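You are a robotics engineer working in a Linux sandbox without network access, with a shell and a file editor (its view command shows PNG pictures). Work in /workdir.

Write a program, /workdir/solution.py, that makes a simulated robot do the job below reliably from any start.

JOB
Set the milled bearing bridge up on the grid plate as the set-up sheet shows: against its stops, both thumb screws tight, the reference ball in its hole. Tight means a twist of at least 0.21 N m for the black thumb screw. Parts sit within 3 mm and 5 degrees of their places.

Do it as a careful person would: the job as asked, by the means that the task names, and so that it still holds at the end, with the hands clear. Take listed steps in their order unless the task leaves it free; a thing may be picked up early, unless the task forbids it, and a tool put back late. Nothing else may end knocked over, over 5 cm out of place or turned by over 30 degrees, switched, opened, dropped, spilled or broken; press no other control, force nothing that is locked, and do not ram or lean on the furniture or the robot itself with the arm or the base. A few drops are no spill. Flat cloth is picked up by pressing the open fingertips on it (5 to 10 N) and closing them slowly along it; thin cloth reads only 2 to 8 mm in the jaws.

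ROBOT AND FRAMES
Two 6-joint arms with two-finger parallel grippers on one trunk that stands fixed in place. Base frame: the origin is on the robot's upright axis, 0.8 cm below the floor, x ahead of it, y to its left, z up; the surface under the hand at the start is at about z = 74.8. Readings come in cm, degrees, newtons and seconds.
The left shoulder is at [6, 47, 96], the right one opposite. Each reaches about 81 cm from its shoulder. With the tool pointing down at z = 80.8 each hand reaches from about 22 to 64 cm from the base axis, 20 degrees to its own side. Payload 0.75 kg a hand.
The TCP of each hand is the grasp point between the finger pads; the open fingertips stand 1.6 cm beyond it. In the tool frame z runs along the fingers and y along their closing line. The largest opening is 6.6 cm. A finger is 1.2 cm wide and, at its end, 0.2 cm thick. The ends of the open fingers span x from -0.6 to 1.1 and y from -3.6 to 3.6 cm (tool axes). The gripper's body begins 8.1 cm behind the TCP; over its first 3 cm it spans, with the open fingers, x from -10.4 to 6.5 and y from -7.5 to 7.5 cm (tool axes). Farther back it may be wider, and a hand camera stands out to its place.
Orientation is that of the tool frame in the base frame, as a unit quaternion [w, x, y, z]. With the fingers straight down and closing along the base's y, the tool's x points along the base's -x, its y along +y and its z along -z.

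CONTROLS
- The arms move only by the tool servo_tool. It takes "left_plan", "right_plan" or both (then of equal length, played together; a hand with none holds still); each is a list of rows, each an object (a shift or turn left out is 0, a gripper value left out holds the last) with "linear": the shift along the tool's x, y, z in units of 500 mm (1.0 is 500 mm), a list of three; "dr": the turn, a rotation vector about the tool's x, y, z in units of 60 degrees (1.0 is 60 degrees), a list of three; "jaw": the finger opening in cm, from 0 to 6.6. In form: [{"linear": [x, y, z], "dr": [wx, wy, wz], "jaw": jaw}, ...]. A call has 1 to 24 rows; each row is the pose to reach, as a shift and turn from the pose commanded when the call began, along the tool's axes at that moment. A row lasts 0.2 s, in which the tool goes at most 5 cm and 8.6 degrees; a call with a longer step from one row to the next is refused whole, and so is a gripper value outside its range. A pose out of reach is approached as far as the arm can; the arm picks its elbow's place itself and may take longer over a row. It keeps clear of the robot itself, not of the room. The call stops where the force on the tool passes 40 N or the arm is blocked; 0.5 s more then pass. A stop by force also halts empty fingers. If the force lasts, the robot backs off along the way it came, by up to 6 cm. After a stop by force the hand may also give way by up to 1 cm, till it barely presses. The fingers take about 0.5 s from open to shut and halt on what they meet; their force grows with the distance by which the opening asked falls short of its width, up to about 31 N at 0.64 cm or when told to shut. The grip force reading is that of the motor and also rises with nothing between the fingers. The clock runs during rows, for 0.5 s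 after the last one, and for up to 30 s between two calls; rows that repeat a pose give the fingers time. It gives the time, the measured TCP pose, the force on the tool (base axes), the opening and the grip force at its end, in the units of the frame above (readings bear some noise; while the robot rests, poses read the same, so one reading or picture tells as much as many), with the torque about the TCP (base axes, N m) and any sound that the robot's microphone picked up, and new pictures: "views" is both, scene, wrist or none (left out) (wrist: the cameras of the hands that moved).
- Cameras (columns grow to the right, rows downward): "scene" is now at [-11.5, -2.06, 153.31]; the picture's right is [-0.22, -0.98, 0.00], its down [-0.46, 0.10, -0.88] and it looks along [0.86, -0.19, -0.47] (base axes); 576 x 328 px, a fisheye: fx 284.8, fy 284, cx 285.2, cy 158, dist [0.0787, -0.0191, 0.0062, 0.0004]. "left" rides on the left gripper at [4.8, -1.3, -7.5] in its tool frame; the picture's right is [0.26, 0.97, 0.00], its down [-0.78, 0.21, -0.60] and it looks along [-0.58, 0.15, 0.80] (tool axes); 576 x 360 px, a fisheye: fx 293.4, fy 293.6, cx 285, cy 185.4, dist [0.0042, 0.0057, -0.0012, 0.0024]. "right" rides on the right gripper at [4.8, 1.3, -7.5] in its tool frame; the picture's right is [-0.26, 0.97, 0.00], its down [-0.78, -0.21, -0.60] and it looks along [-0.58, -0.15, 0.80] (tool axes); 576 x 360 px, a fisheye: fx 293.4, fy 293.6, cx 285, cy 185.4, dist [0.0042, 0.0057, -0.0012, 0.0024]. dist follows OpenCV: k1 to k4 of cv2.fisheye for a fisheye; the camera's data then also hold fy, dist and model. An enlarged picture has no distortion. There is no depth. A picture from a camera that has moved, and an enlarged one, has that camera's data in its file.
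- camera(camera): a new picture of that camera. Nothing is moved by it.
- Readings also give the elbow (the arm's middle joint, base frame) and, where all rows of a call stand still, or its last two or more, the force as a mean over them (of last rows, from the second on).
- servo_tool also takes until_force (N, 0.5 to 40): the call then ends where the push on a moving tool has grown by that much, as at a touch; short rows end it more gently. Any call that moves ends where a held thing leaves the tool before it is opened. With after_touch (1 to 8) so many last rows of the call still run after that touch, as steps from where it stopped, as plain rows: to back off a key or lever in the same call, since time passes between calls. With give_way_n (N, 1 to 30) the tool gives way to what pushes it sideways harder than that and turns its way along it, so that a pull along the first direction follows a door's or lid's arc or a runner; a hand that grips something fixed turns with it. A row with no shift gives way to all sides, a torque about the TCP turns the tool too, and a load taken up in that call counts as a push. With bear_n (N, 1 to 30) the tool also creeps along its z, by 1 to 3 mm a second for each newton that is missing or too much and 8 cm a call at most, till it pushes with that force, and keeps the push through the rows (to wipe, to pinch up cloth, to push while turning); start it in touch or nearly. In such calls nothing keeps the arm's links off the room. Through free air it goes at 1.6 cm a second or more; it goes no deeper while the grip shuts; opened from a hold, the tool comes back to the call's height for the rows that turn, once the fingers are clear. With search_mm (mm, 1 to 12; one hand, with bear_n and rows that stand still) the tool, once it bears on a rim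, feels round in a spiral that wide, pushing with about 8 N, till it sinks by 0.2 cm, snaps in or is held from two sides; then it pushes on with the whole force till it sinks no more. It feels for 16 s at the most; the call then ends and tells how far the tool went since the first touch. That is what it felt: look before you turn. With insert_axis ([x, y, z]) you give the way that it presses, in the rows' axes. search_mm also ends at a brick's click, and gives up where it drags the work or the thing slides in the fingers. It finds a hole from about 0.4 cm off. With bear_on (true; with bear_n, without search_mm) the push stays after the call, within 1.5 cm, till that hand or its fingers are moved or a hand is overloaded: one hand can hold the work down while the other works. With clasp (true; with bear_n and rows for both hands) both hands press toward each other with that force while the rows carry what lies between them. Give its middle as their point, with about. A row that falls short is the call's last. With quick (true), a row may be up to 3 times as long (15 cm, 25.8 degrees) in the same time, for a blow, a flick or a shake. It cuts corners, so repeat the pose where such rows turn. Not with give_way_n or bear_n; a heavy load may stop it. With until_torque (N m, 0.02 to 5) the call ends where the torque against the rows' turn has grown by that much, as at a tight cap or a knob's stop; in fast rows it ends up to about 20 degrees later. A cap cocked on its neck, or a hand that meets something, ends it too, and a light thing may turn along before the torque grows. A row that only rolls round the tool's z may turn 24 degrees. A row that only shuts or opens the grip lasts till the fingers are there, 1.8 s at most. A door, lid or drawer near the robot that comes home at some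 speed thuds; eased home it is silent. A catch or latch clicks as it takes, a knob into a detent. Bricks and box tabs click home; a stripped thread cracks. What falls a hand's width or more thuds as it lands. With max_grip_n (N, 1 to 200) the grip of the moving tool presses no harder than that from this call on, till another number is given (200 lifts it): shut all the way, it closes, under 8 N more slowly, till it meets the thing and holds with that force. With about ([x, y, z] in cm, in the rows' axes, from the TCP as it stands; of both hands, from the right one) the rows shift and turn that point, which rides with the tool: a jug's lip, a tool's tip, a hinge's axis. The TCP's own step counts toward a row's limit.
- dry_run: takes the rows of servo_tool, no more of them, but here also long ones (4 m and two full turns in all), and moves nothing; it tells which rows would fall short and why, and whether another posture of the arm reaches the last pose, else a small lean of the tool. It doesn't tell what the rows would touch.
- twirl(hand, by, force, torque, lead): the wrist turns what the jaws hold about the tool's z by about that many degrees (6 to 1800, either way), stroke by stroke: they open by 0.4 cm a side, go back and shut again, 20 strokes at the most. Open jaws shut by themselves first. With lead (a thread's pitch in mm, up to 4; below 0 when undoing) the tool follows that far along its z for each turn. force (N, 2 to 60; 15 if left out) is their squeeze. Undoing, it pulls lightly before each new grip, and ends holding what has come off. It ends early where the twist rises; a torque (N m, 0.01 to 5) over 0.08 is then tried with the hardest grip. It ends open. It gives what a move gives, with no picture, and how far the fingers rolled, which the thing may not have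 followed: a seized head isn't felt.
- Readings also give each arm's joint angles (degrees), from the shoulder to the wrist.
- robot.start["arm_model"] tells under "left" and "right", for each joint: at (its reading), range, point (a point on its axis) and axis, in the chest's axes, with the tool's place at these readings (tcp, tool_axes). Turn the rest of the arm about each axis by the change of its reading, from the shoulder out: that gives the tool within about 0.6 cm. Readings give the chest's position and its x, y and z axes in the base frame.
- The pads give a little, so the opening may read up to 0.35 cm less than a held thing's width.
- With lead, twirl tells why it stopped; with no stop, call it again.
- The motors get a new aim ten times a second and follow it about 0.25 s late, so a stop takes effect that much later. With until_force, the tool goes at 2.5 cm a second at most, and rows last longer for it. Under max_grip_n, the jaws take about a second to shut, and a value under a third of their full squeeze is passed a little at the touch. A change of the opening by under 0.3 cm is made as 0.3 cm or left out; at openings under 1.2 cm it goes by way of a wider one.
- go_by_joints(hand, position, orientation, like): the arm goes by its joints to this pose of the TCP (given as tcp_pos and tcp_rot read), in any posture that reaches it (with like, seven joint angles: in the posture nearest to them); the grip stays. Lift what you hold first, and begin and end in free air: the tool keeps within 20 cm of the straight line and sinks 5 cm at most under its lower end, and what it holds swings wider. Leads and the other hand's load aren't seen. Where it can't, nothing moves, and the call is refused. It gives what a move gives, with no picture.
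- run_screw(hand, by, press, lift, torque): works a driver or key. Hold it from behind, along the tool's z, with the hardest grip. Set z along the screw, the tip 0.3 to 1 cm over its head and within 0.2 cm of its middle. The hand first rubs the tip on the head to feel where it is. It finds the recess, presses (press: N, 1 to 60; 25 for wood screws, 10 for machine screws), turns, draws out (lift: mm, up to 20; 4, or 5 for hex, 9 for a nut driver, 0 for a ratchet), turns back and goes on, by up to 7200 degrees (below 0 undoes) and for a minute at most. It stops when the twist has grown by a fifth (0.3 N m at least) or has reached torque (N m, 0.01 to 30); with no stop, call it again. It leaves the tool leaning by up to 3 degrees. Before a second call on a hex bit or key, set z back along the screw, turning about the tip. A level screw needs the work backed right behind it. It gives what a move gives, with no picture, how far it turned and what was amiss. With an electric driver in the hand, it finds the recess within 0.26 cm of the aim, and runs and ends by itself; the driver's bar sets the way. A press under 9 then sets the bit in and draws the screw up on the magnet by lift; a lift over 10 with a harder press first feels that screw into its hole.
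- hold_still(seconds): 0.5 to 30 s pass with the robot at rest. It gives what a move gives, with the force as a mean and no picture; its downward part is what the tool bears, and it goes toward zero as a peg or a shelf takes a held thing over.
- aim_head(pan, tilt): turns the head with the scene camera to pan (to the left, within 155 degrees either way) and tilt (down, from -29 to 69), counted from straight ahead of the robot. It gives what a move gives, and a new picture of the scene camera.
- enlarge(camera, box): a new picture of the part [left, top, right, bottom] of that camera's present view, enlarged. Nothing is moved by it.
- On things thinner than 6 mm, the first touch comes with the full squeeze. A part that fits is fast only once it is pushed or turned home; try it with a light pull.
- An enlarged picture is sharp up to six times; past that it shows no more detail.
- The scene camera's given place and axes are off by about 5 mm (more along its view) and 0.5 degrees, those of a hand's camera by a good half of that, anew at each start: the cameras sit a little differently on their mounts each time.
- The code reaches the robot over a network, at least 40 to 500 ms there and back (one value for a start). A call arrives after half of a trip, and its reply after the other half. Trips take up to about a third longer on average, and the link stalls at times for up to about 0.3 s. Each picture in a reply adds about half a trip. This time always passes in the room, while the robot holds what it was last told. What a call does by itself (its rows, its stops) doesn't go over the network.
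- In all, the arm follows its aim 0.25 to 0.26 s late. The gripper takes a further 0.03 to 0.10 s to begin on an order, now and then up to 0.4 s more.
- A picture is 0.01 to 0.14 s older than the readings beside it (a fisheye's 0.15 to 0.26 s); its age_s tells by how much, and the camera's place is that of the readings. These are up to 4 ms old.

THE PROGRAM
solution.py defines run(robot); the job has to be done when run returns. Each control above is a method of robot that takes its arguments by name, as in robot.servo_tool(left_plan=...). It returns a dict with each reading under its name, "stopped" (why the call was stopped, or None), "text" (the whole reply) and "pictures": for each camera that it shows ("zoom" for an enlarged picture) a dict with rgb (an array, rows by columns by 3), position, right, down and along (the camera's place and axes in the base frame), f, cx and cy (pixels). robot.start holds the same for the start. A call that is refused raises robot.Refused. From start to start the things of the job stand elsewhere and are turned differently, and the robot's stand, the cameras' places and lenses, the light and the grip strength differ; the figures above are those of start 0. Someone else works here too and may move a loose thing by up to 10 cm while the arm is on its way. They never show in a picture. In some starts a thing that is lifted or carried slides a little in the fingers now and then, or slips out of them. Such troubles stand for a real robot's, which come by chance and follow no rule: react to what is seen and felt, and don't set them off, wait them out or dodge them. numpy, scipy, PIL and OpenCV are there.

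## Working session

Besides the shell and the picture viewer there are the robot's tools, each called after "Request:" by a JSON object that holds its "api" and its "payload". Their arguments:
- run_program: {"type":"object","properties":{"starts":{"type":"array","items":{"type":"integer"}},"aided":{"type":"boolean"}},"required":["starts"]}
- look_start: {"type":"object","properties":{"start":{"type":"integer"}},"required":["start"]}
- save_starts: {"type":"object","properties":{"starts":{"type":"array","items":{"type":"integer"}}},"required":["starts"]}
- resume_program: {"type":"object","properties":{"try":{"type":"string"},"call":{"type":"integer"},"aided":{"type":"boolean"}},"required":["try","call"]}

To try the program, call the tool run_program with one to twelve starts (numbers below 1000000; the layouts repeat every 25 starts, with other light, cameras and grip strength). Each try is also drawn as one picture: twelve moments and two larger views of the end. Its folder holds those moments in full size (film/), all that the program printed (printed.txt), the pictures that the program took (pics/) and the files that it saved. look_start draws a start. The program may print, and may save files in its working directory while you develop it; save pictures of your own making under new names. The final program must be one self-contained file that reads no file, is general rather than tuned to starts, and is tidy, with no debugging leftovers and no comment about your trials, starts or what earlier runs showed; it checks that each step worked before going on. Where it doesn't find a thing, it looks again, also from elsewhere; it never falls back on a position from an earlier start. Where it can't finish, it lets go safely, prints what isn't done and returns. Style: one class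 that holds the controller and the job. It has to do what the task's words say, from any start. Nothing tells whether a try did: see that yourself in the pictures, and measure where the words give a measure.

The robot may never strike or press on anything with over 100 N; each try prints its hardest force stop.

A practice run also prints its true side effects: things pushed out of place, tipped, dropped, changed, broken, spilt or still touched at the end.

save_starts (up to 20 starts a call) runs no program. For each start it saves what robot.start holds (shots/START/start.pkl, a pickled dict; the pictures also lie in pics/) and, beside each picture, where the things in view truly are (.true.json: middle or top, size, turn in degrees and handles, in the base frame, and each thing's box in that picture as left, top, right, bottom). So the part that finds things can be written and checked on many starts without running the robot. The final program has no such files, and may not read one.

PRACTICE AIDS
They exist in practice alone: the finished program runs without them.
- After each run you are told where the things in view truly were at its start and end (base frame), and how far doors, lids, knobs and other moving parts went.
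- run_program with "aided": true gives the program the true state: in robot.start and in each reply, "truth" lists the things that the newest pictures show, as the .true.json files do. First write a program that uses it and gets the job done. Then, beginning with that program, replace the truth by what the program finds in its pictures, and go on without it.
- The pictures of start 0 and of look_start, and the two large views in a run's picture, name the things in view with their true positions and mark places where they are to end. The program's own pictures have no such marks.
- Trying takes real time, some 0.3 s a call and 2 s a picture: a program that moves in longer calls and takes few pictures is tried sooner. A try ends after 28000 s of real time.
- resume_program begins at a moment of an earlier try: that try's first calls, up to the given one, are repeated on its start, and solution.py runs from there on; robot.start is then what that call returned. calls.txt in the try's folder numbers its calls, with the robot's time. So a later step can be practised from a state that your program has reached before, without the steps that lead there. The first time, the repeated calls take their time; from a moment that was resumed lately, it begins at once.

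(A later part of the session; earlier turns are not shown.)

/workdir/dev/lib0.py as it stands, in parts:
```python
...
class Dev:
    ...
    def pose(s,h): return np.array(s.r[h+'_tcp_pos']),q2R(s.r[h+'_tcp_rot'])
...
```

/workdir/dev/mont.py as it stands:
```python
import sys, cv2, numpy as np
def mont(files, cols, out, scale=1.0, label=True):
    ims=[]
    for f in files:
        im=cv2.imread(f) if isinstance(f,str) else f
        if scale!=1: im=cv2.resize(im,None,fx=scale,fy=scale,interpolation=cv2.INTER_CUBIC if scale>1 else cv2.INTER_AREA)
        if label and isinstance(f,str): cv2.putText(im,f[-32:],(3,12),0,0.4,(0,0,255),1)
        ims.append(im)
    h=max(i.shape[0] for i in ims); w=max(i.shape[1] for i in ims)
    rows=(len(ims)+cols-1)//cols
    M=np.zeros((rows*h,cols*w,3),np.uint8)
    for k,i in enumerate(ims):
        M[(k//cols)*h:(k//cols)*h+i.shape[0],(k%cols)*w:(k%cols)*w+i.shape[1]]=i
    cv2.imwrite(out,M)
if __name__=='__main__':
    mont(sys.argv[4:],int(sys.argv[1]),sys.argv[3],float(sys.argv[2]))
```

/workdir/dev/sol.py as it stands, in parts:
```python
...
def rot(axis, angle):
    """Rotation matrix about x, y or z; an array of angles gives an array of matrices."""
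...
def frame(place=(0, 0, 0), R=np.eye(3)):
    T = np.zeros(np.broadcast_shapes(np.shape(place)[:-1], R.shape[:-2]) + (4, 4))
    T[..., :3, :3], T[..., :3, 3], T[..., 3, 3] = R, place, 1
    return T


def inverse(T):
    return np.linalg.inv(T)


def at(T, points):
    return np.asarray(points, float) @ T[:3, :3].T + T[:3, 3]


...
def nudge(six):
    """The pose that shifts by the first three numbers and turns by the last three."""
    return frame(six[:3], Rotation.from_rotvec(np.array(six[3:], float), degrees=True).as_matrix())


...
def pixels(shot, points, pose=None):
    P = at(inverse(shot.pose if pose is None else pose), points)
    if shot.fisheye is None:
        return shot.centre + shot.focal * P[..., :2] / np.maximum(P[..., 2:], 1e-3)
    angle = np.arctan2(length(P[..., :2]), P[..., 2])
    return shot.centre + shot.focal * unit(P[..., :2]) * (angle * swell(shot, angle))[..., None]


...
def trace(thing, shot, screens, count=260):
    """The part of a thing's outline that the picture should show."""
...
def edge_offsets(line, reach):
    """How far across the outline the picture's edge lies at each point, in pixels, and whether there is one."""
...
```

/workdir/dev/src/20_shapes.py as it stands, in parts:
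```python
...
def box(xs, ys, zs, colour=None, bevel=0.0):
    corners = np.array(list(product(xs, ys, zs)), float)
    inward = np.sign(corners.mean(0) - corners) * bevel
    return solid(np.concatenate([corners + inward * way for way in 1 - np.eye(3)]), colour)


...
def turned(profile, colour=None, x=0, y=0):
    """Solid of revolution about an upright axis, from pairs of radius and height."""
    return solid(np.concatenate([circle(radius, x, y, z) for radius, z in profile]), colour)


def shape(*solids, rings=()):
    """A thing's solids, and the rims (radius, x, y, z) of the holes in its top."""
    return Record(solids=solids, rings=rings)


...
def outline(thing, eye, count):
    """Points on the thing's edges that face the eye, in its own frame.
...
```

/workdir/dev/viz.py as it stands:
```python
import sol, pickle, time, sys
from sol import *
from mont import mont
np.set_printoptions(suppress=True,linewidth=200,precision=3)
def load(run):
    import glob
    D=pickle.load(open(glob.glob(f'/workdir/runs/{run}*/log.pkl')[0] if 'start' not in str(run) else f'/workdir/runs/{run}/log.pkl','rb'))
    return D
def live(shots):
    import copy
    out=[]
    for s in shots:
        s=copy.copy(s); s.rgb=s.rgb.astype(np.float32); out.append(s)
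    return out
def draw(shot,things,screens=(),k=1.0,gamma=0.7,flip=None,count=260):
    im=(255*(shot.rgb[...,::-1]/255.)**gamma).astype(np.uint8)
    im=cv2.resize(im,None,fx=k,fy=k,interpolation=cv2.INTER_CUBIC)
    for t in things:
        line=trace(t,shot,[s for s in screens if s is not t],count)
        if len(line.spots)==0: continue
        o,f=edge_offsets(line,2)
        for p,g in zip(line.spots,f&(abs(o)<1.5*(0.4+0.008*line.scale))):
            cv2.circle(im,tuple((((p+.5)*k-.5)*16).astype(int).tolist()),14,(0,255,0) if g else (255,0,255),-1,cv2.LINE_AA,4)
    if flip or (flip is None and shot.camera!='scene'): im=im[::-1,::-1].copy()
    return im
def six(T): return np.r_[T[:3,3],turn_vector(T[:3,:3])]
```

View /tmp/m1.png

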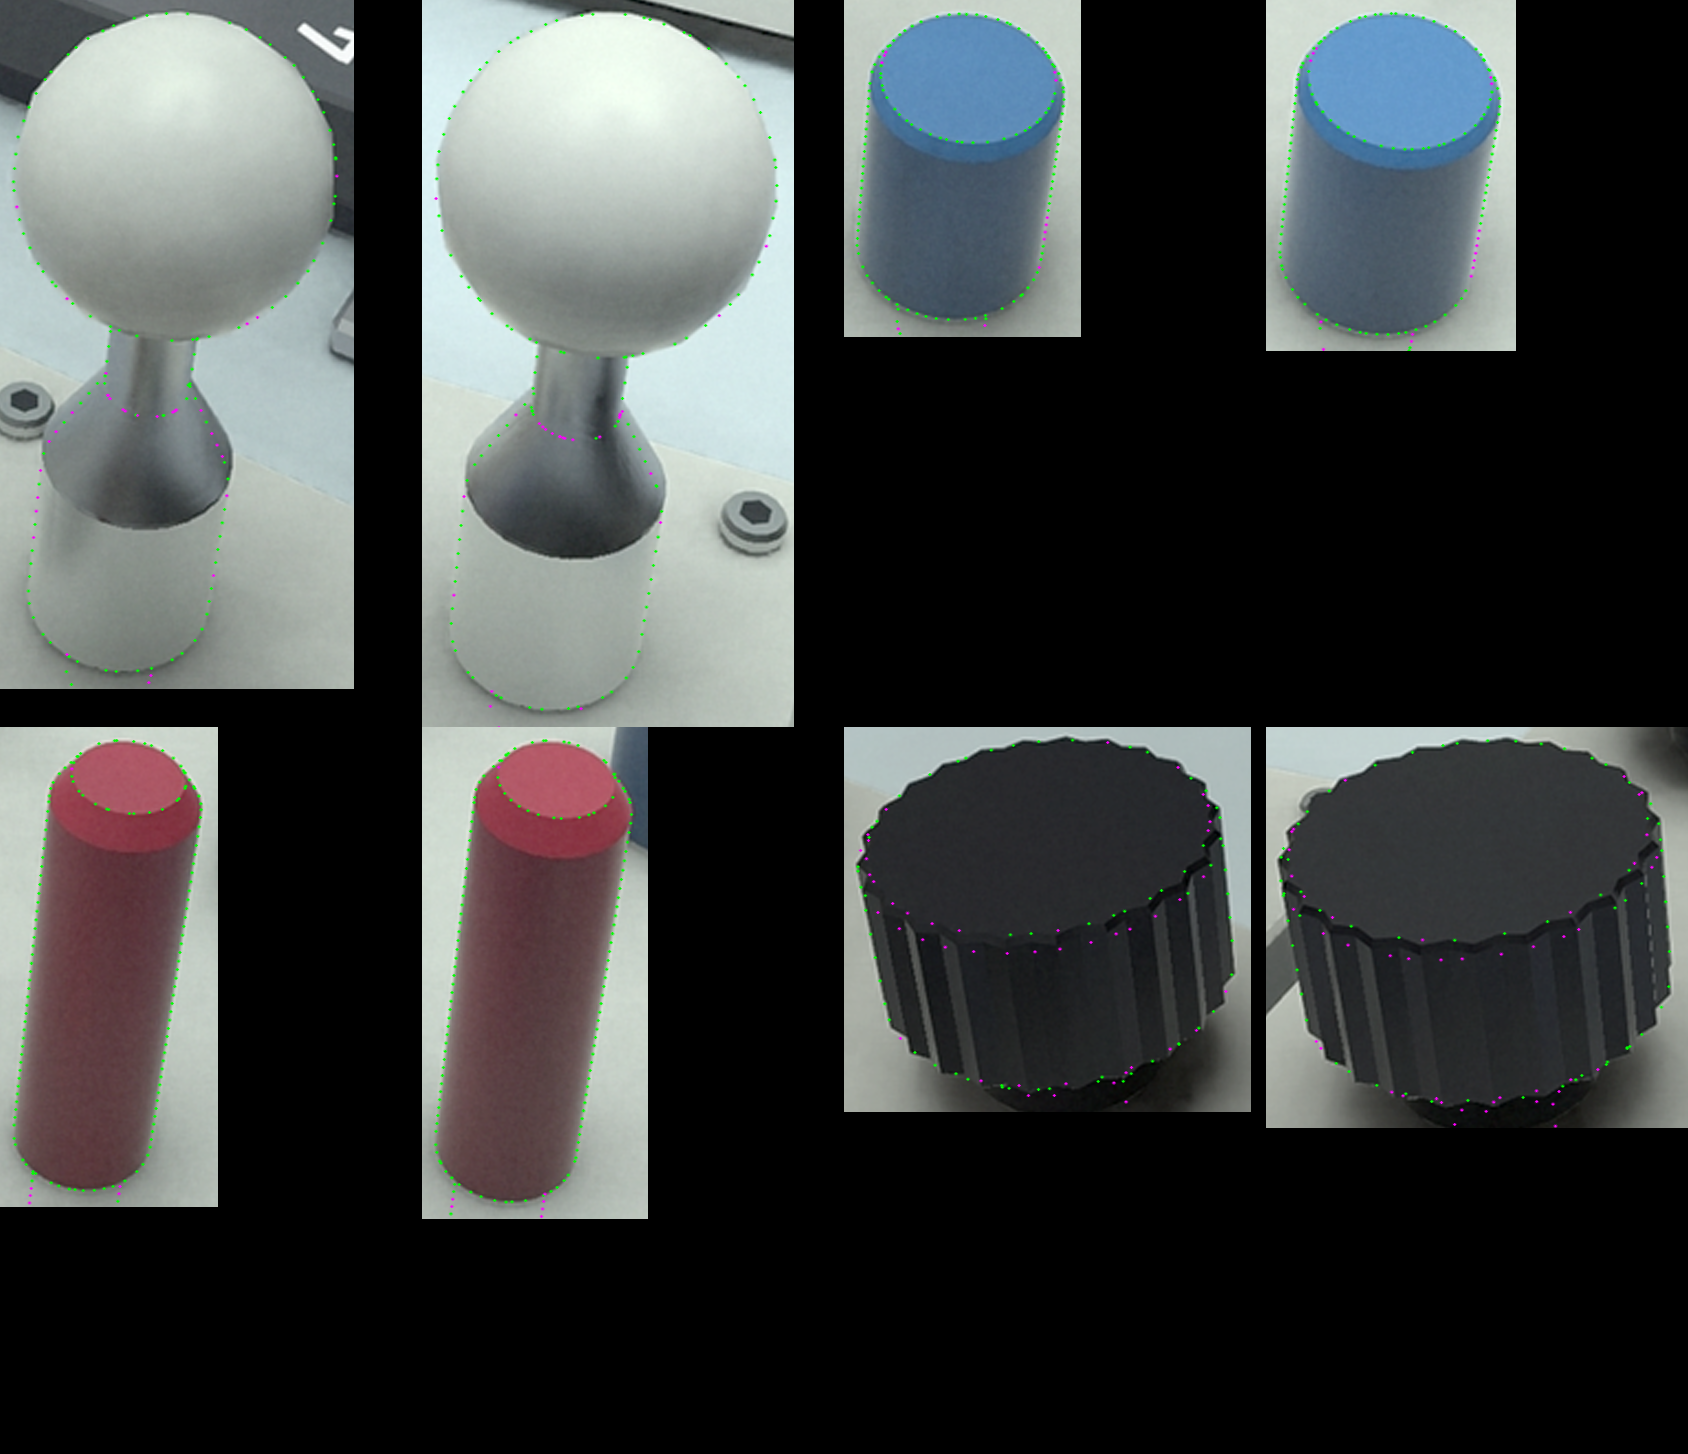

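View /tmp/m.png

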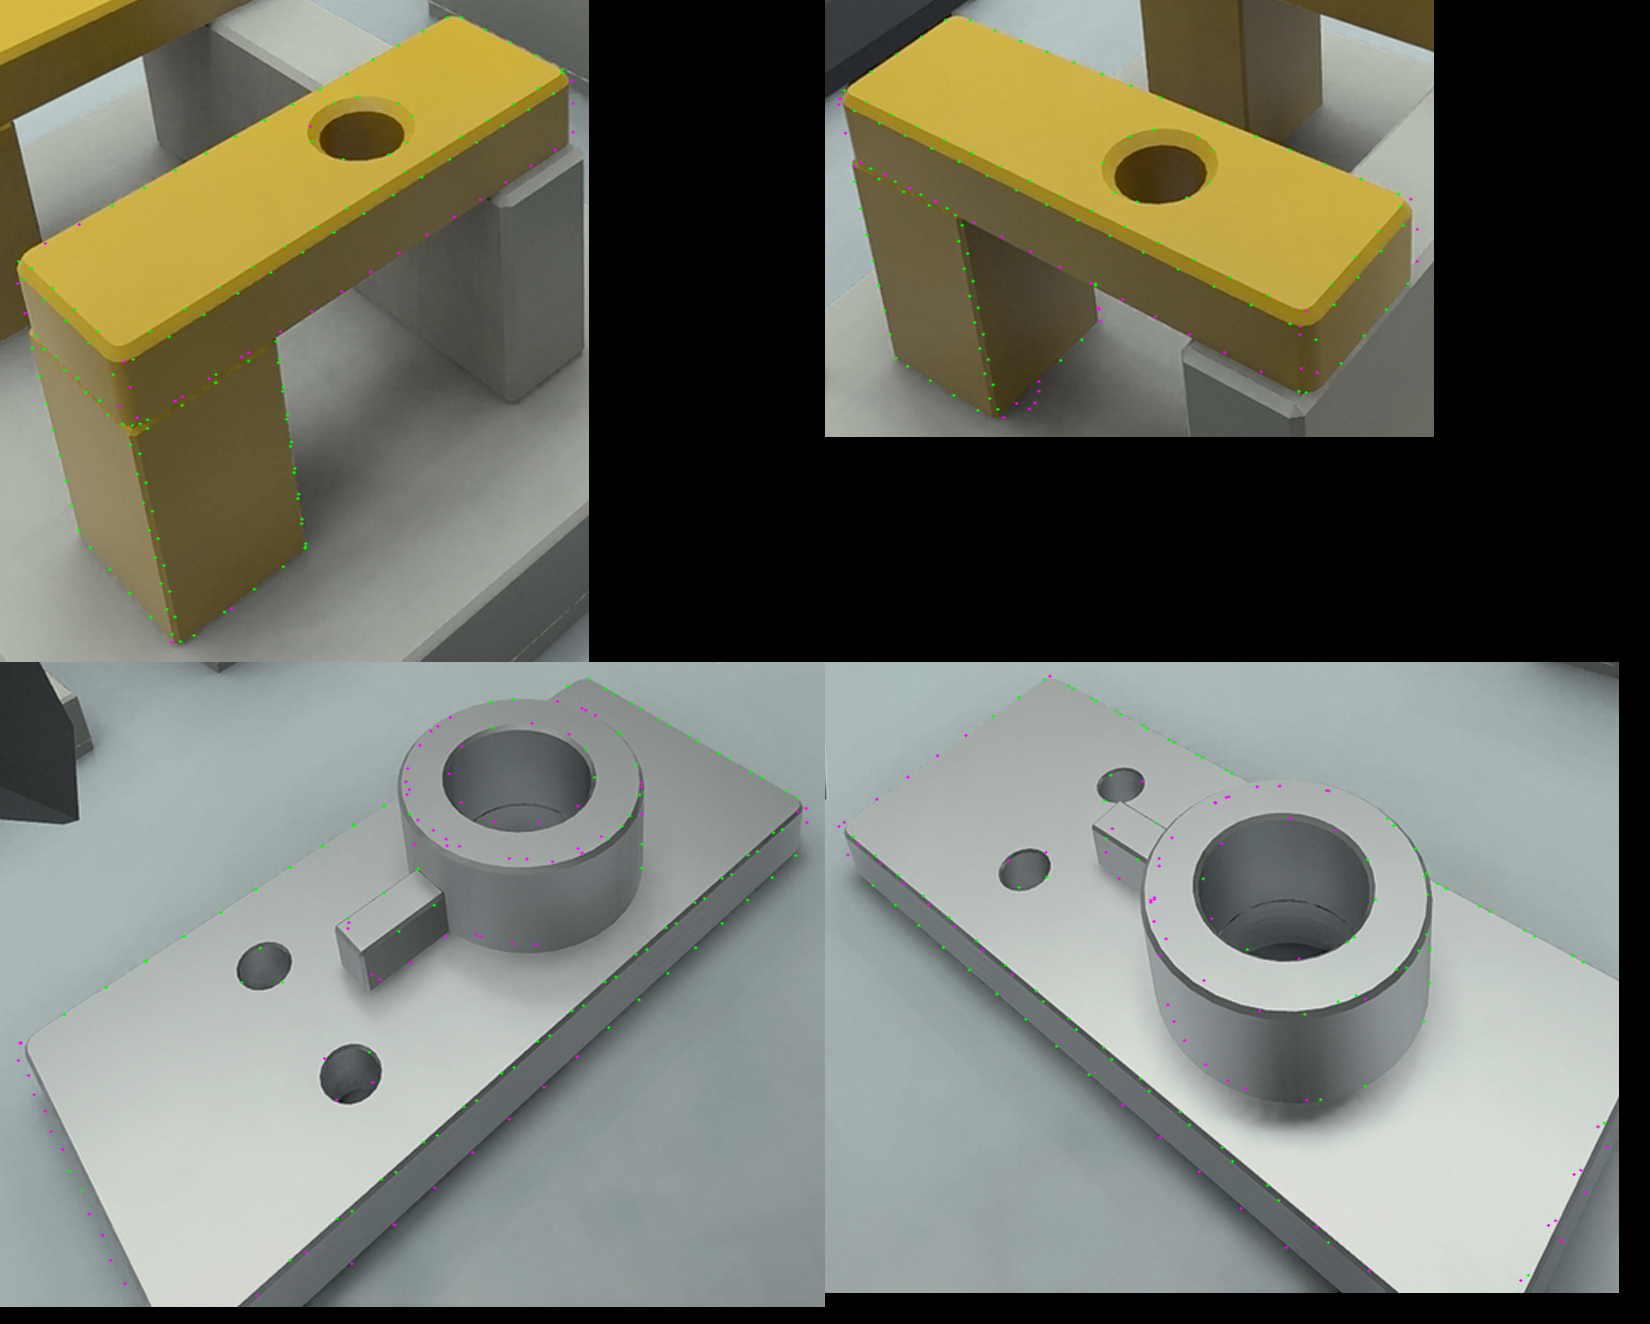

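```bash
cd /workdir && cat > dev/an8.py <<'EOF'
from viz import *
from scipy.spatial import cKDTree
D=load('010'); K=D['keep']
def mk(kind,p):
    if kind=='bridge': return shape(box((-p[0],p[0]),(-p[1],p[1]),(0,p[2])), turned([(p[3],p[2]),(p[3],p[4]-.08),(p[3]-.08,p[4])],x=p[5]), box((p[6],0.5),(-p[7],p[7]),(p[2],p[8])), rings=[(p[9],p[5],0,p[4]-.05),(p[10],p[11],p[12],p[2]),(p[10],p[11],-p[12],p[2])])
    if kind=='ball': return shape(turned([(1.25*np.sin(a),p[0]-1.25*np.cos(a)) for a in np.linspace(0.1,3.04,16)]),turned([(p[1],0),(p[1],p[2])]),turned([(p[1],p[2]),(p[3],p[4])]),turned([(p[3],p[4]-.3),(p[3],3.6)]))
    if kind=='screw': return shape(turned([(p[0],p[1]),(p[0],1.9)],'black'),turned([(p[2],0),(p[2],p[1])],'black'),turned([(p[4]-.12,p[3]),(p[4],p[3]+.15),(p[4],0)]))
def pfit(kind,p,views,sig,pose_sig):
    p=np.array(p,float); p0=p.copy(); poses=[P.copy() for _,P in views]
    for it,reach in enumerate((9,7,5,4,3,2,2)):
        rows=[];rhs=[]; n=len(p)+6*len(views)
        shapes=[mk(kind,p+d) for d in np.vstack([0*p,0.02*np.eye(len(p))])]
        for v,((s,P0),P) in enumerate(zip(views,poses)):
            line=trace(Record(kind=kind,shape=shapes[0],pose=P),s,[],400); o,f=edge_offsets(line,reach); J=np.zeros((len(o),n))
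            for j,sh in enumerate(shapes[1:]):
                pts,al,_,_=outline(Record(kind=kind,shape=sh,pose=P),s.pose[:3,3],6000); pts=at(P,pts)
                d,k=cKDTree(pts).query(line.points); J[:,j]=((pixels(s,pts[k])-line.spots)*line.normals).sum(1)/0.02*(d<0.05)
            for j in range(6): J[:,len(p)+6*v+j]=((pixels(s,at(P@nudge(0.01*np.eye(6)[j])@inverse(P),line.points))-line.spots)*line.normals).sum(1)/0.01
            w=f/(1+(o/(0.5*reach))**2)/1.5
            rows.append(J*w[:,None]); rhs.append(o*w)
            Jp=np.zeros((6,n)); Jp[:,len(p)+6*v:len(p)+6*v+6]=np.diag(1/np.array(pose_sig)); rows.append(Jp); rhs.append(six(inverse(P)@P0)/pose_sig)
        Jp=np.zeros((len(p),n)); Jp[:,:len(p)]=np.diag(1/np.array(sig)); rows.append(Jp); rhs.append((p0-p)/sig)
        x=np.linalg.lstsq(np.vstack(rows),np.concatenate(rhs),rcond=None)[0]; p+=x[:len(p)]
        poses=[P@nudge(x[len(p)+6*v:len(p)+6*v+6]) for v,P in enumerate(poses)]
    print(kind,p)
    for P in poses: print('   ',six(P))
    return [draw(s,[Record(kind=kind,shape=mk(kind,p),pose=P)],k=1.1,count=300) for (s,_),P in zip(views,poses)]
Z=lambda i: live(K[i]['shots'])[1]
ims=pfit('bridge',[6.8,2.9,1.2,2.1,3.2,2.3,-1.6,.4,2.2,1.3,.5,-2.9,1.3],[(Z(i),frame([30.25,-13.25,-2.05],rot('z',-6.7))) for i in (12,13,14)],[.1,.02]+[.2]*11,[.12,.12,.1,.5,.5,1])
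V=[(Z(0),frame([-21.14,1.42,-.39])),(Z(1),frame([-21.3,1.4,-.37]))]; S=[(Z(10),frame([34.9,.22,3.77])),(Z(11),frame([35.02,.16,3.75]))]
for r in ('011','012','014'):
    for k in load(r)['keep']:
        if k.get('kind')=='ball' and k['tag'] in('hover','high'): V.append((live(k['shots'])[1],k['pose']))
        if k.get('kind')=='screw' and k['tag'] in('hover','high'): S.append((live(k['shots'])[1],k['pose']))
ims+=pfit('ball',[4.7,.8,1.75,.35,2.7],V,[.1]*5,[.15,.15,.15,1,2,.1])[-3:]
ims+=pfit('screw',[1.36,.55,.8,-5,.39],S,[.02,.1,.1,.1,.05],[.15,.15,.15,1,2,.1])[-3:]
mont(ims,3,'/tmp/m.png')
EOF
python3 dev/an8.py
```

```text
bridge [ 6.807  2.846  1.23   2.18   3.238  2.045 -1.893  0.364  2.262  1.317  0.483 -3.006  1.302]
    [ 30.422 -13.216  -2.114   0.297  -0.163  -6.523]
    [ 30.339 -13.262  -2.081   0.104  -0.046  -6.555]
    [ 30.359 -13.225  -2.135   0.369   0.179  -6.431]
ball [4.72  0.814 1.724 0.353 2.632]
    [-21.08    1.445  -0.438   0.407  -0.44    0.   ]
    [-21.317   1.442  -0.403   0.489   0.28    0.   ]
    [-21.414   1.702   8.448  -0.308  -2.043  83.465]
    [-1.004 -6.051  2.466  0.434 -1.478 54.892]
screw [ 1.387  0.53   0.77  -4.88   0.392]
    [34.962  0.282  3.687 -1.04   1.073 -0.   ]
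    [34.976  0.228  3.678 -1.351 -0.891  0.004]
    [35.114  0.136 11.871  1.599  1.432 67.022]
    [  7.569  -3.174   6.122  -0.147   0.697 118.489]
    [35.196  0.153 12.177  3.51  -1.967 66.612]
    [  7.448  -0.63    5.49   -0.043   1.238 117.013]
```

View /tmp/m.png

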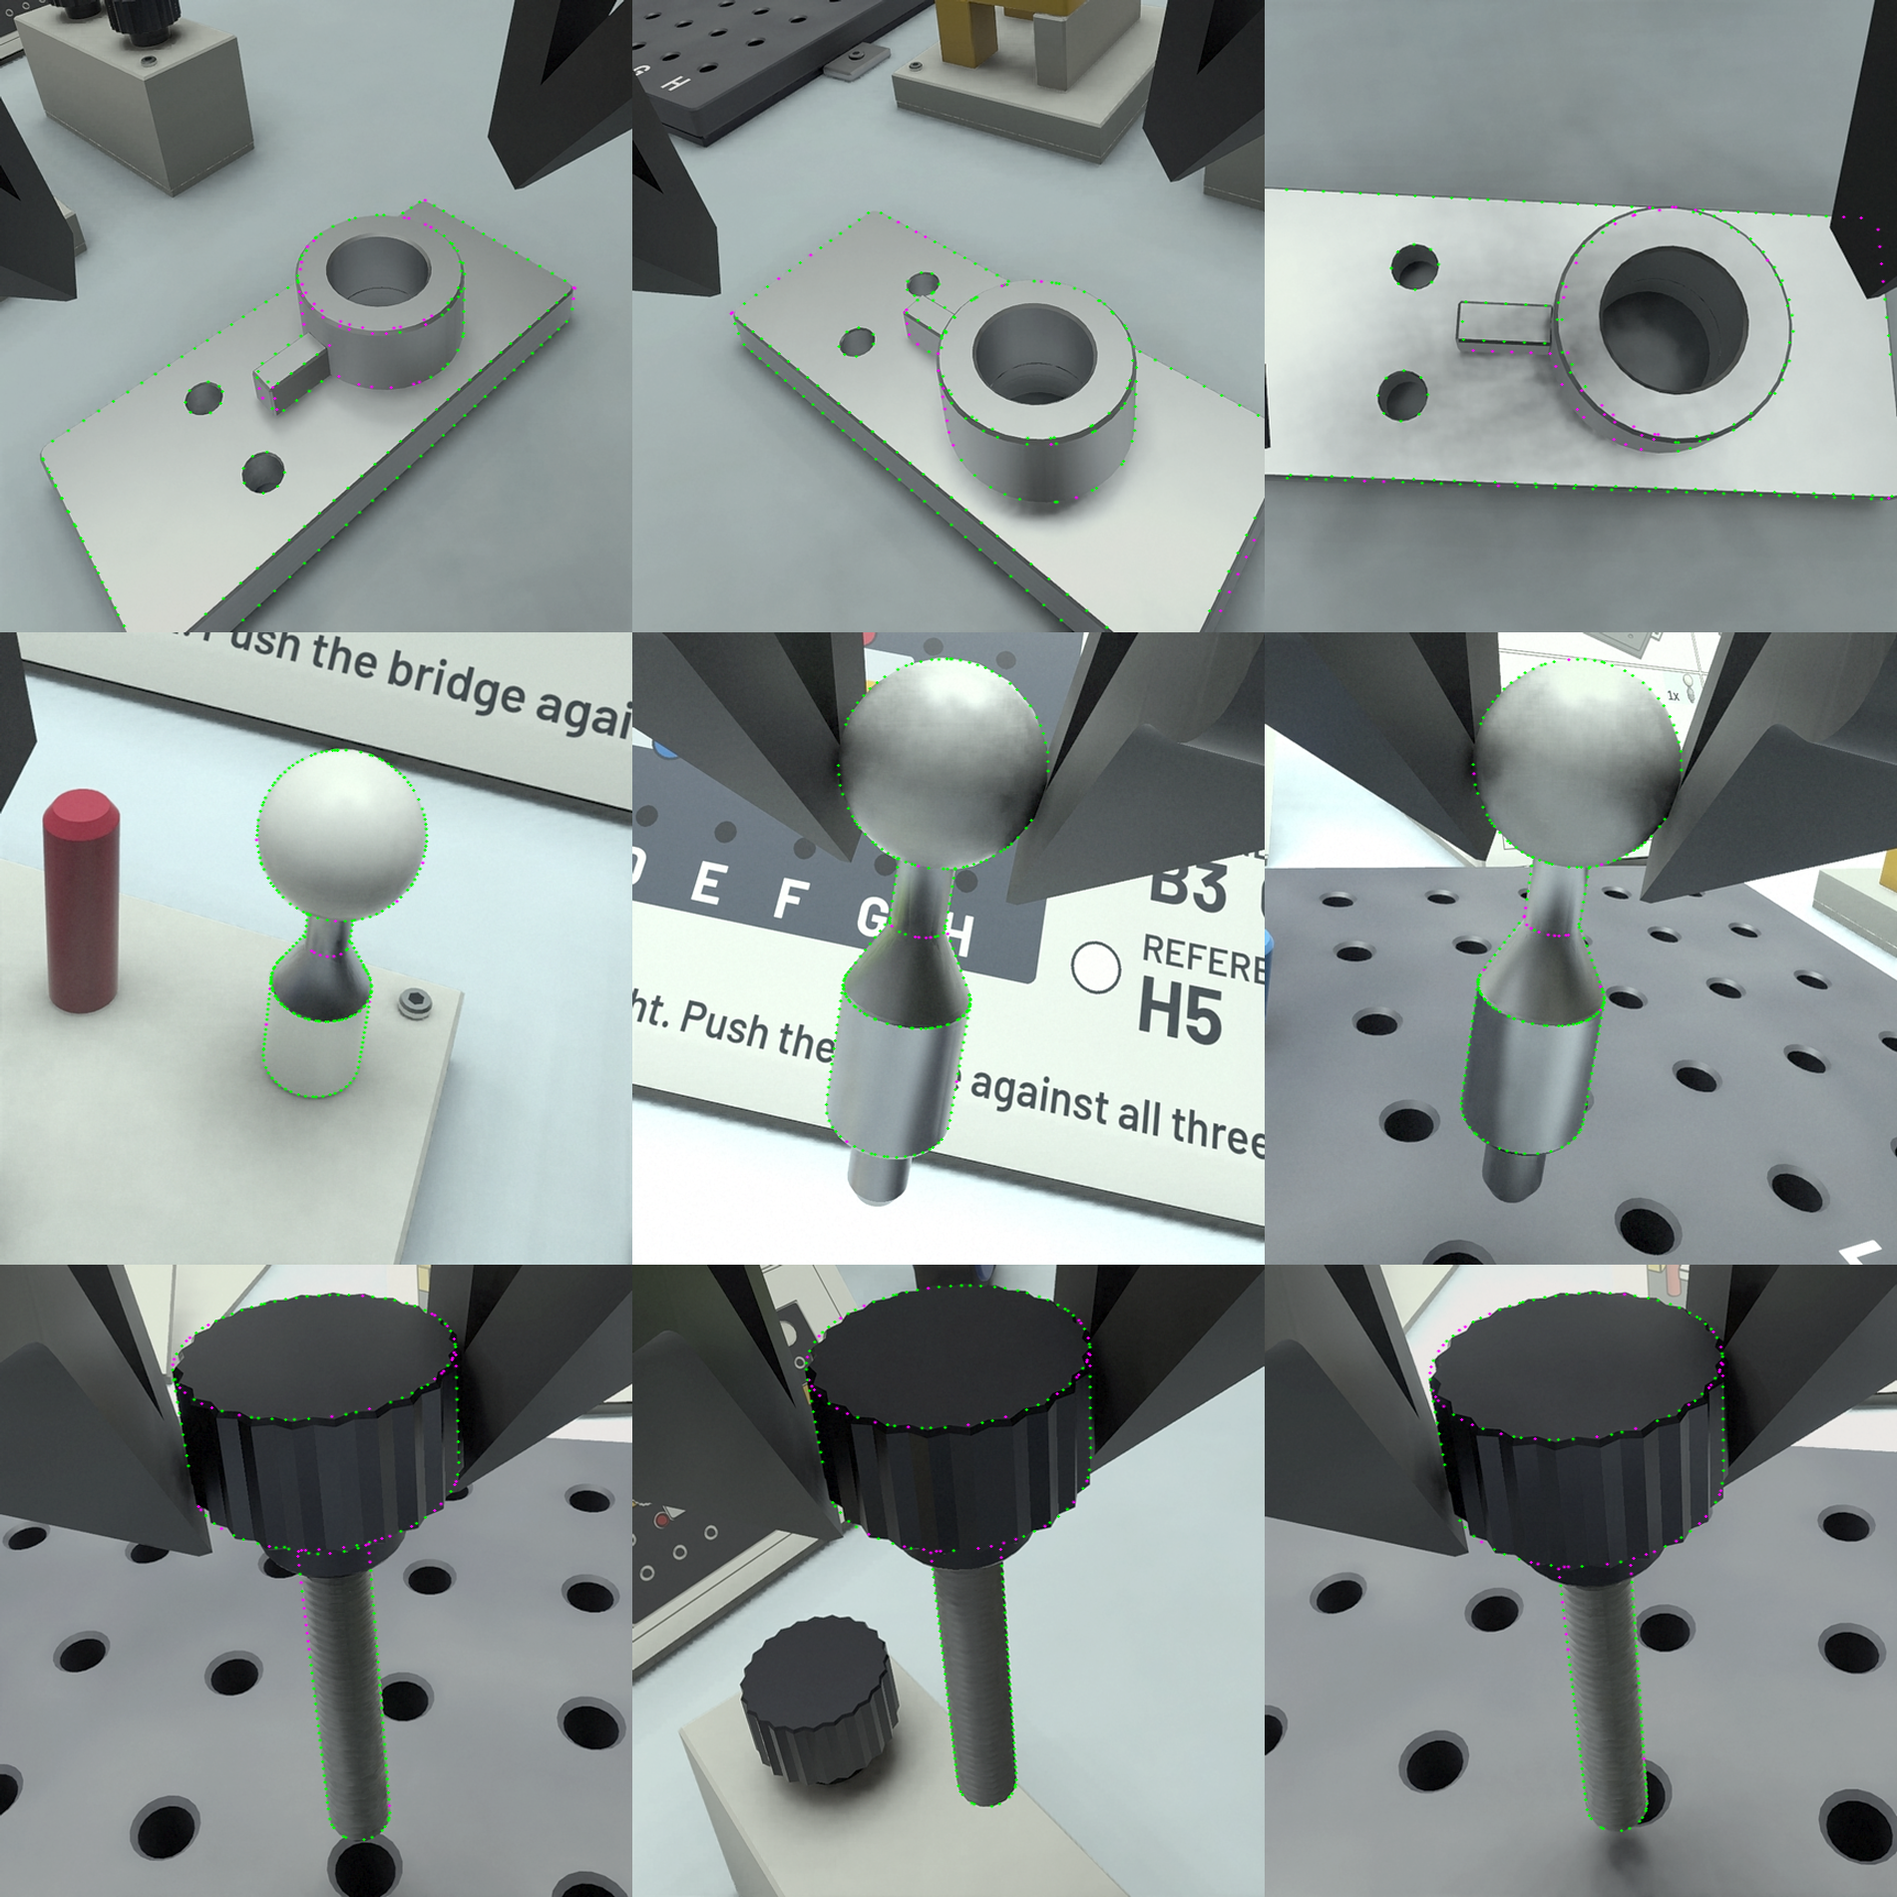

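```bash
cd /workdir && python3 - <<'EOF'
import json,glob,collections
S=collections.defaultdict(collections.Counter)
for f in glob.glob('shots/*/pics/000_scene.true.json'):
    for t in json.load(open(f))['things']: S[t['name']][tuple(t['size'])]+=1
for k,v in S.items(): print(k,dict(v))
EOF
python3 - <<'EOF'
s=open('/workdir/dev/an8.py').read()
a=s.index("ims=pfit('bridge'")
s=s[:a]+"""
ims=pfit('bridge',[6.8,2.85,1.2,2.1,3.2,2.12,-1.8,.38,2.2,1.3,.5,-3.0,1.3],[(Z(i),frame([30.37,-13.23,-2.1],rot('z',-6.5))) for i in (12,13,14)],[.02,.02]+[.05]*11,[.12,.12,.1,.5,.5,1])
mont(ims,3,'/tmp/m.png')
"""
s=s.replace("(9,7,5,4,3,2,2)","(3,3,2,2,2)")
open('/workdir/dev/an9.py','w').write(s)
EOF
python3 dev/an9.py
```

```text
blue support {(1.6, 1.6, 3.1): 65}
red stop pin {(1.2, 1.2, 5.1): 66}
reference ball {(2.5, 2.5, 7.0): 25}
milled bearing bridge {(13.7, 5.8, 3.2): 22}
yellow clamp {(6.3, 2.0, 5.3): 49}
black thumb screw {(2.8, 2.8, 6.9): 47}
set-up sheet {(42.0, 19.3, 26.5): 8}
leaflet {(42.0, 19.3, 26.5): 4}
bridge [ 6.8    2.846  1.22   2.141  3.245  2.06  -1.817  0.365  2.242  1.3    0.483 -3.007  1.302]
    [ 30.414 -13.229  -2.088   0.12   -0.15   -6.523]
    [ 30.366 -13.278  -2.053  -0.11    0.088  -6.48 ]
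    [ 30.361 -13.231  -2.114   0.084   0.088  -6.448]
```

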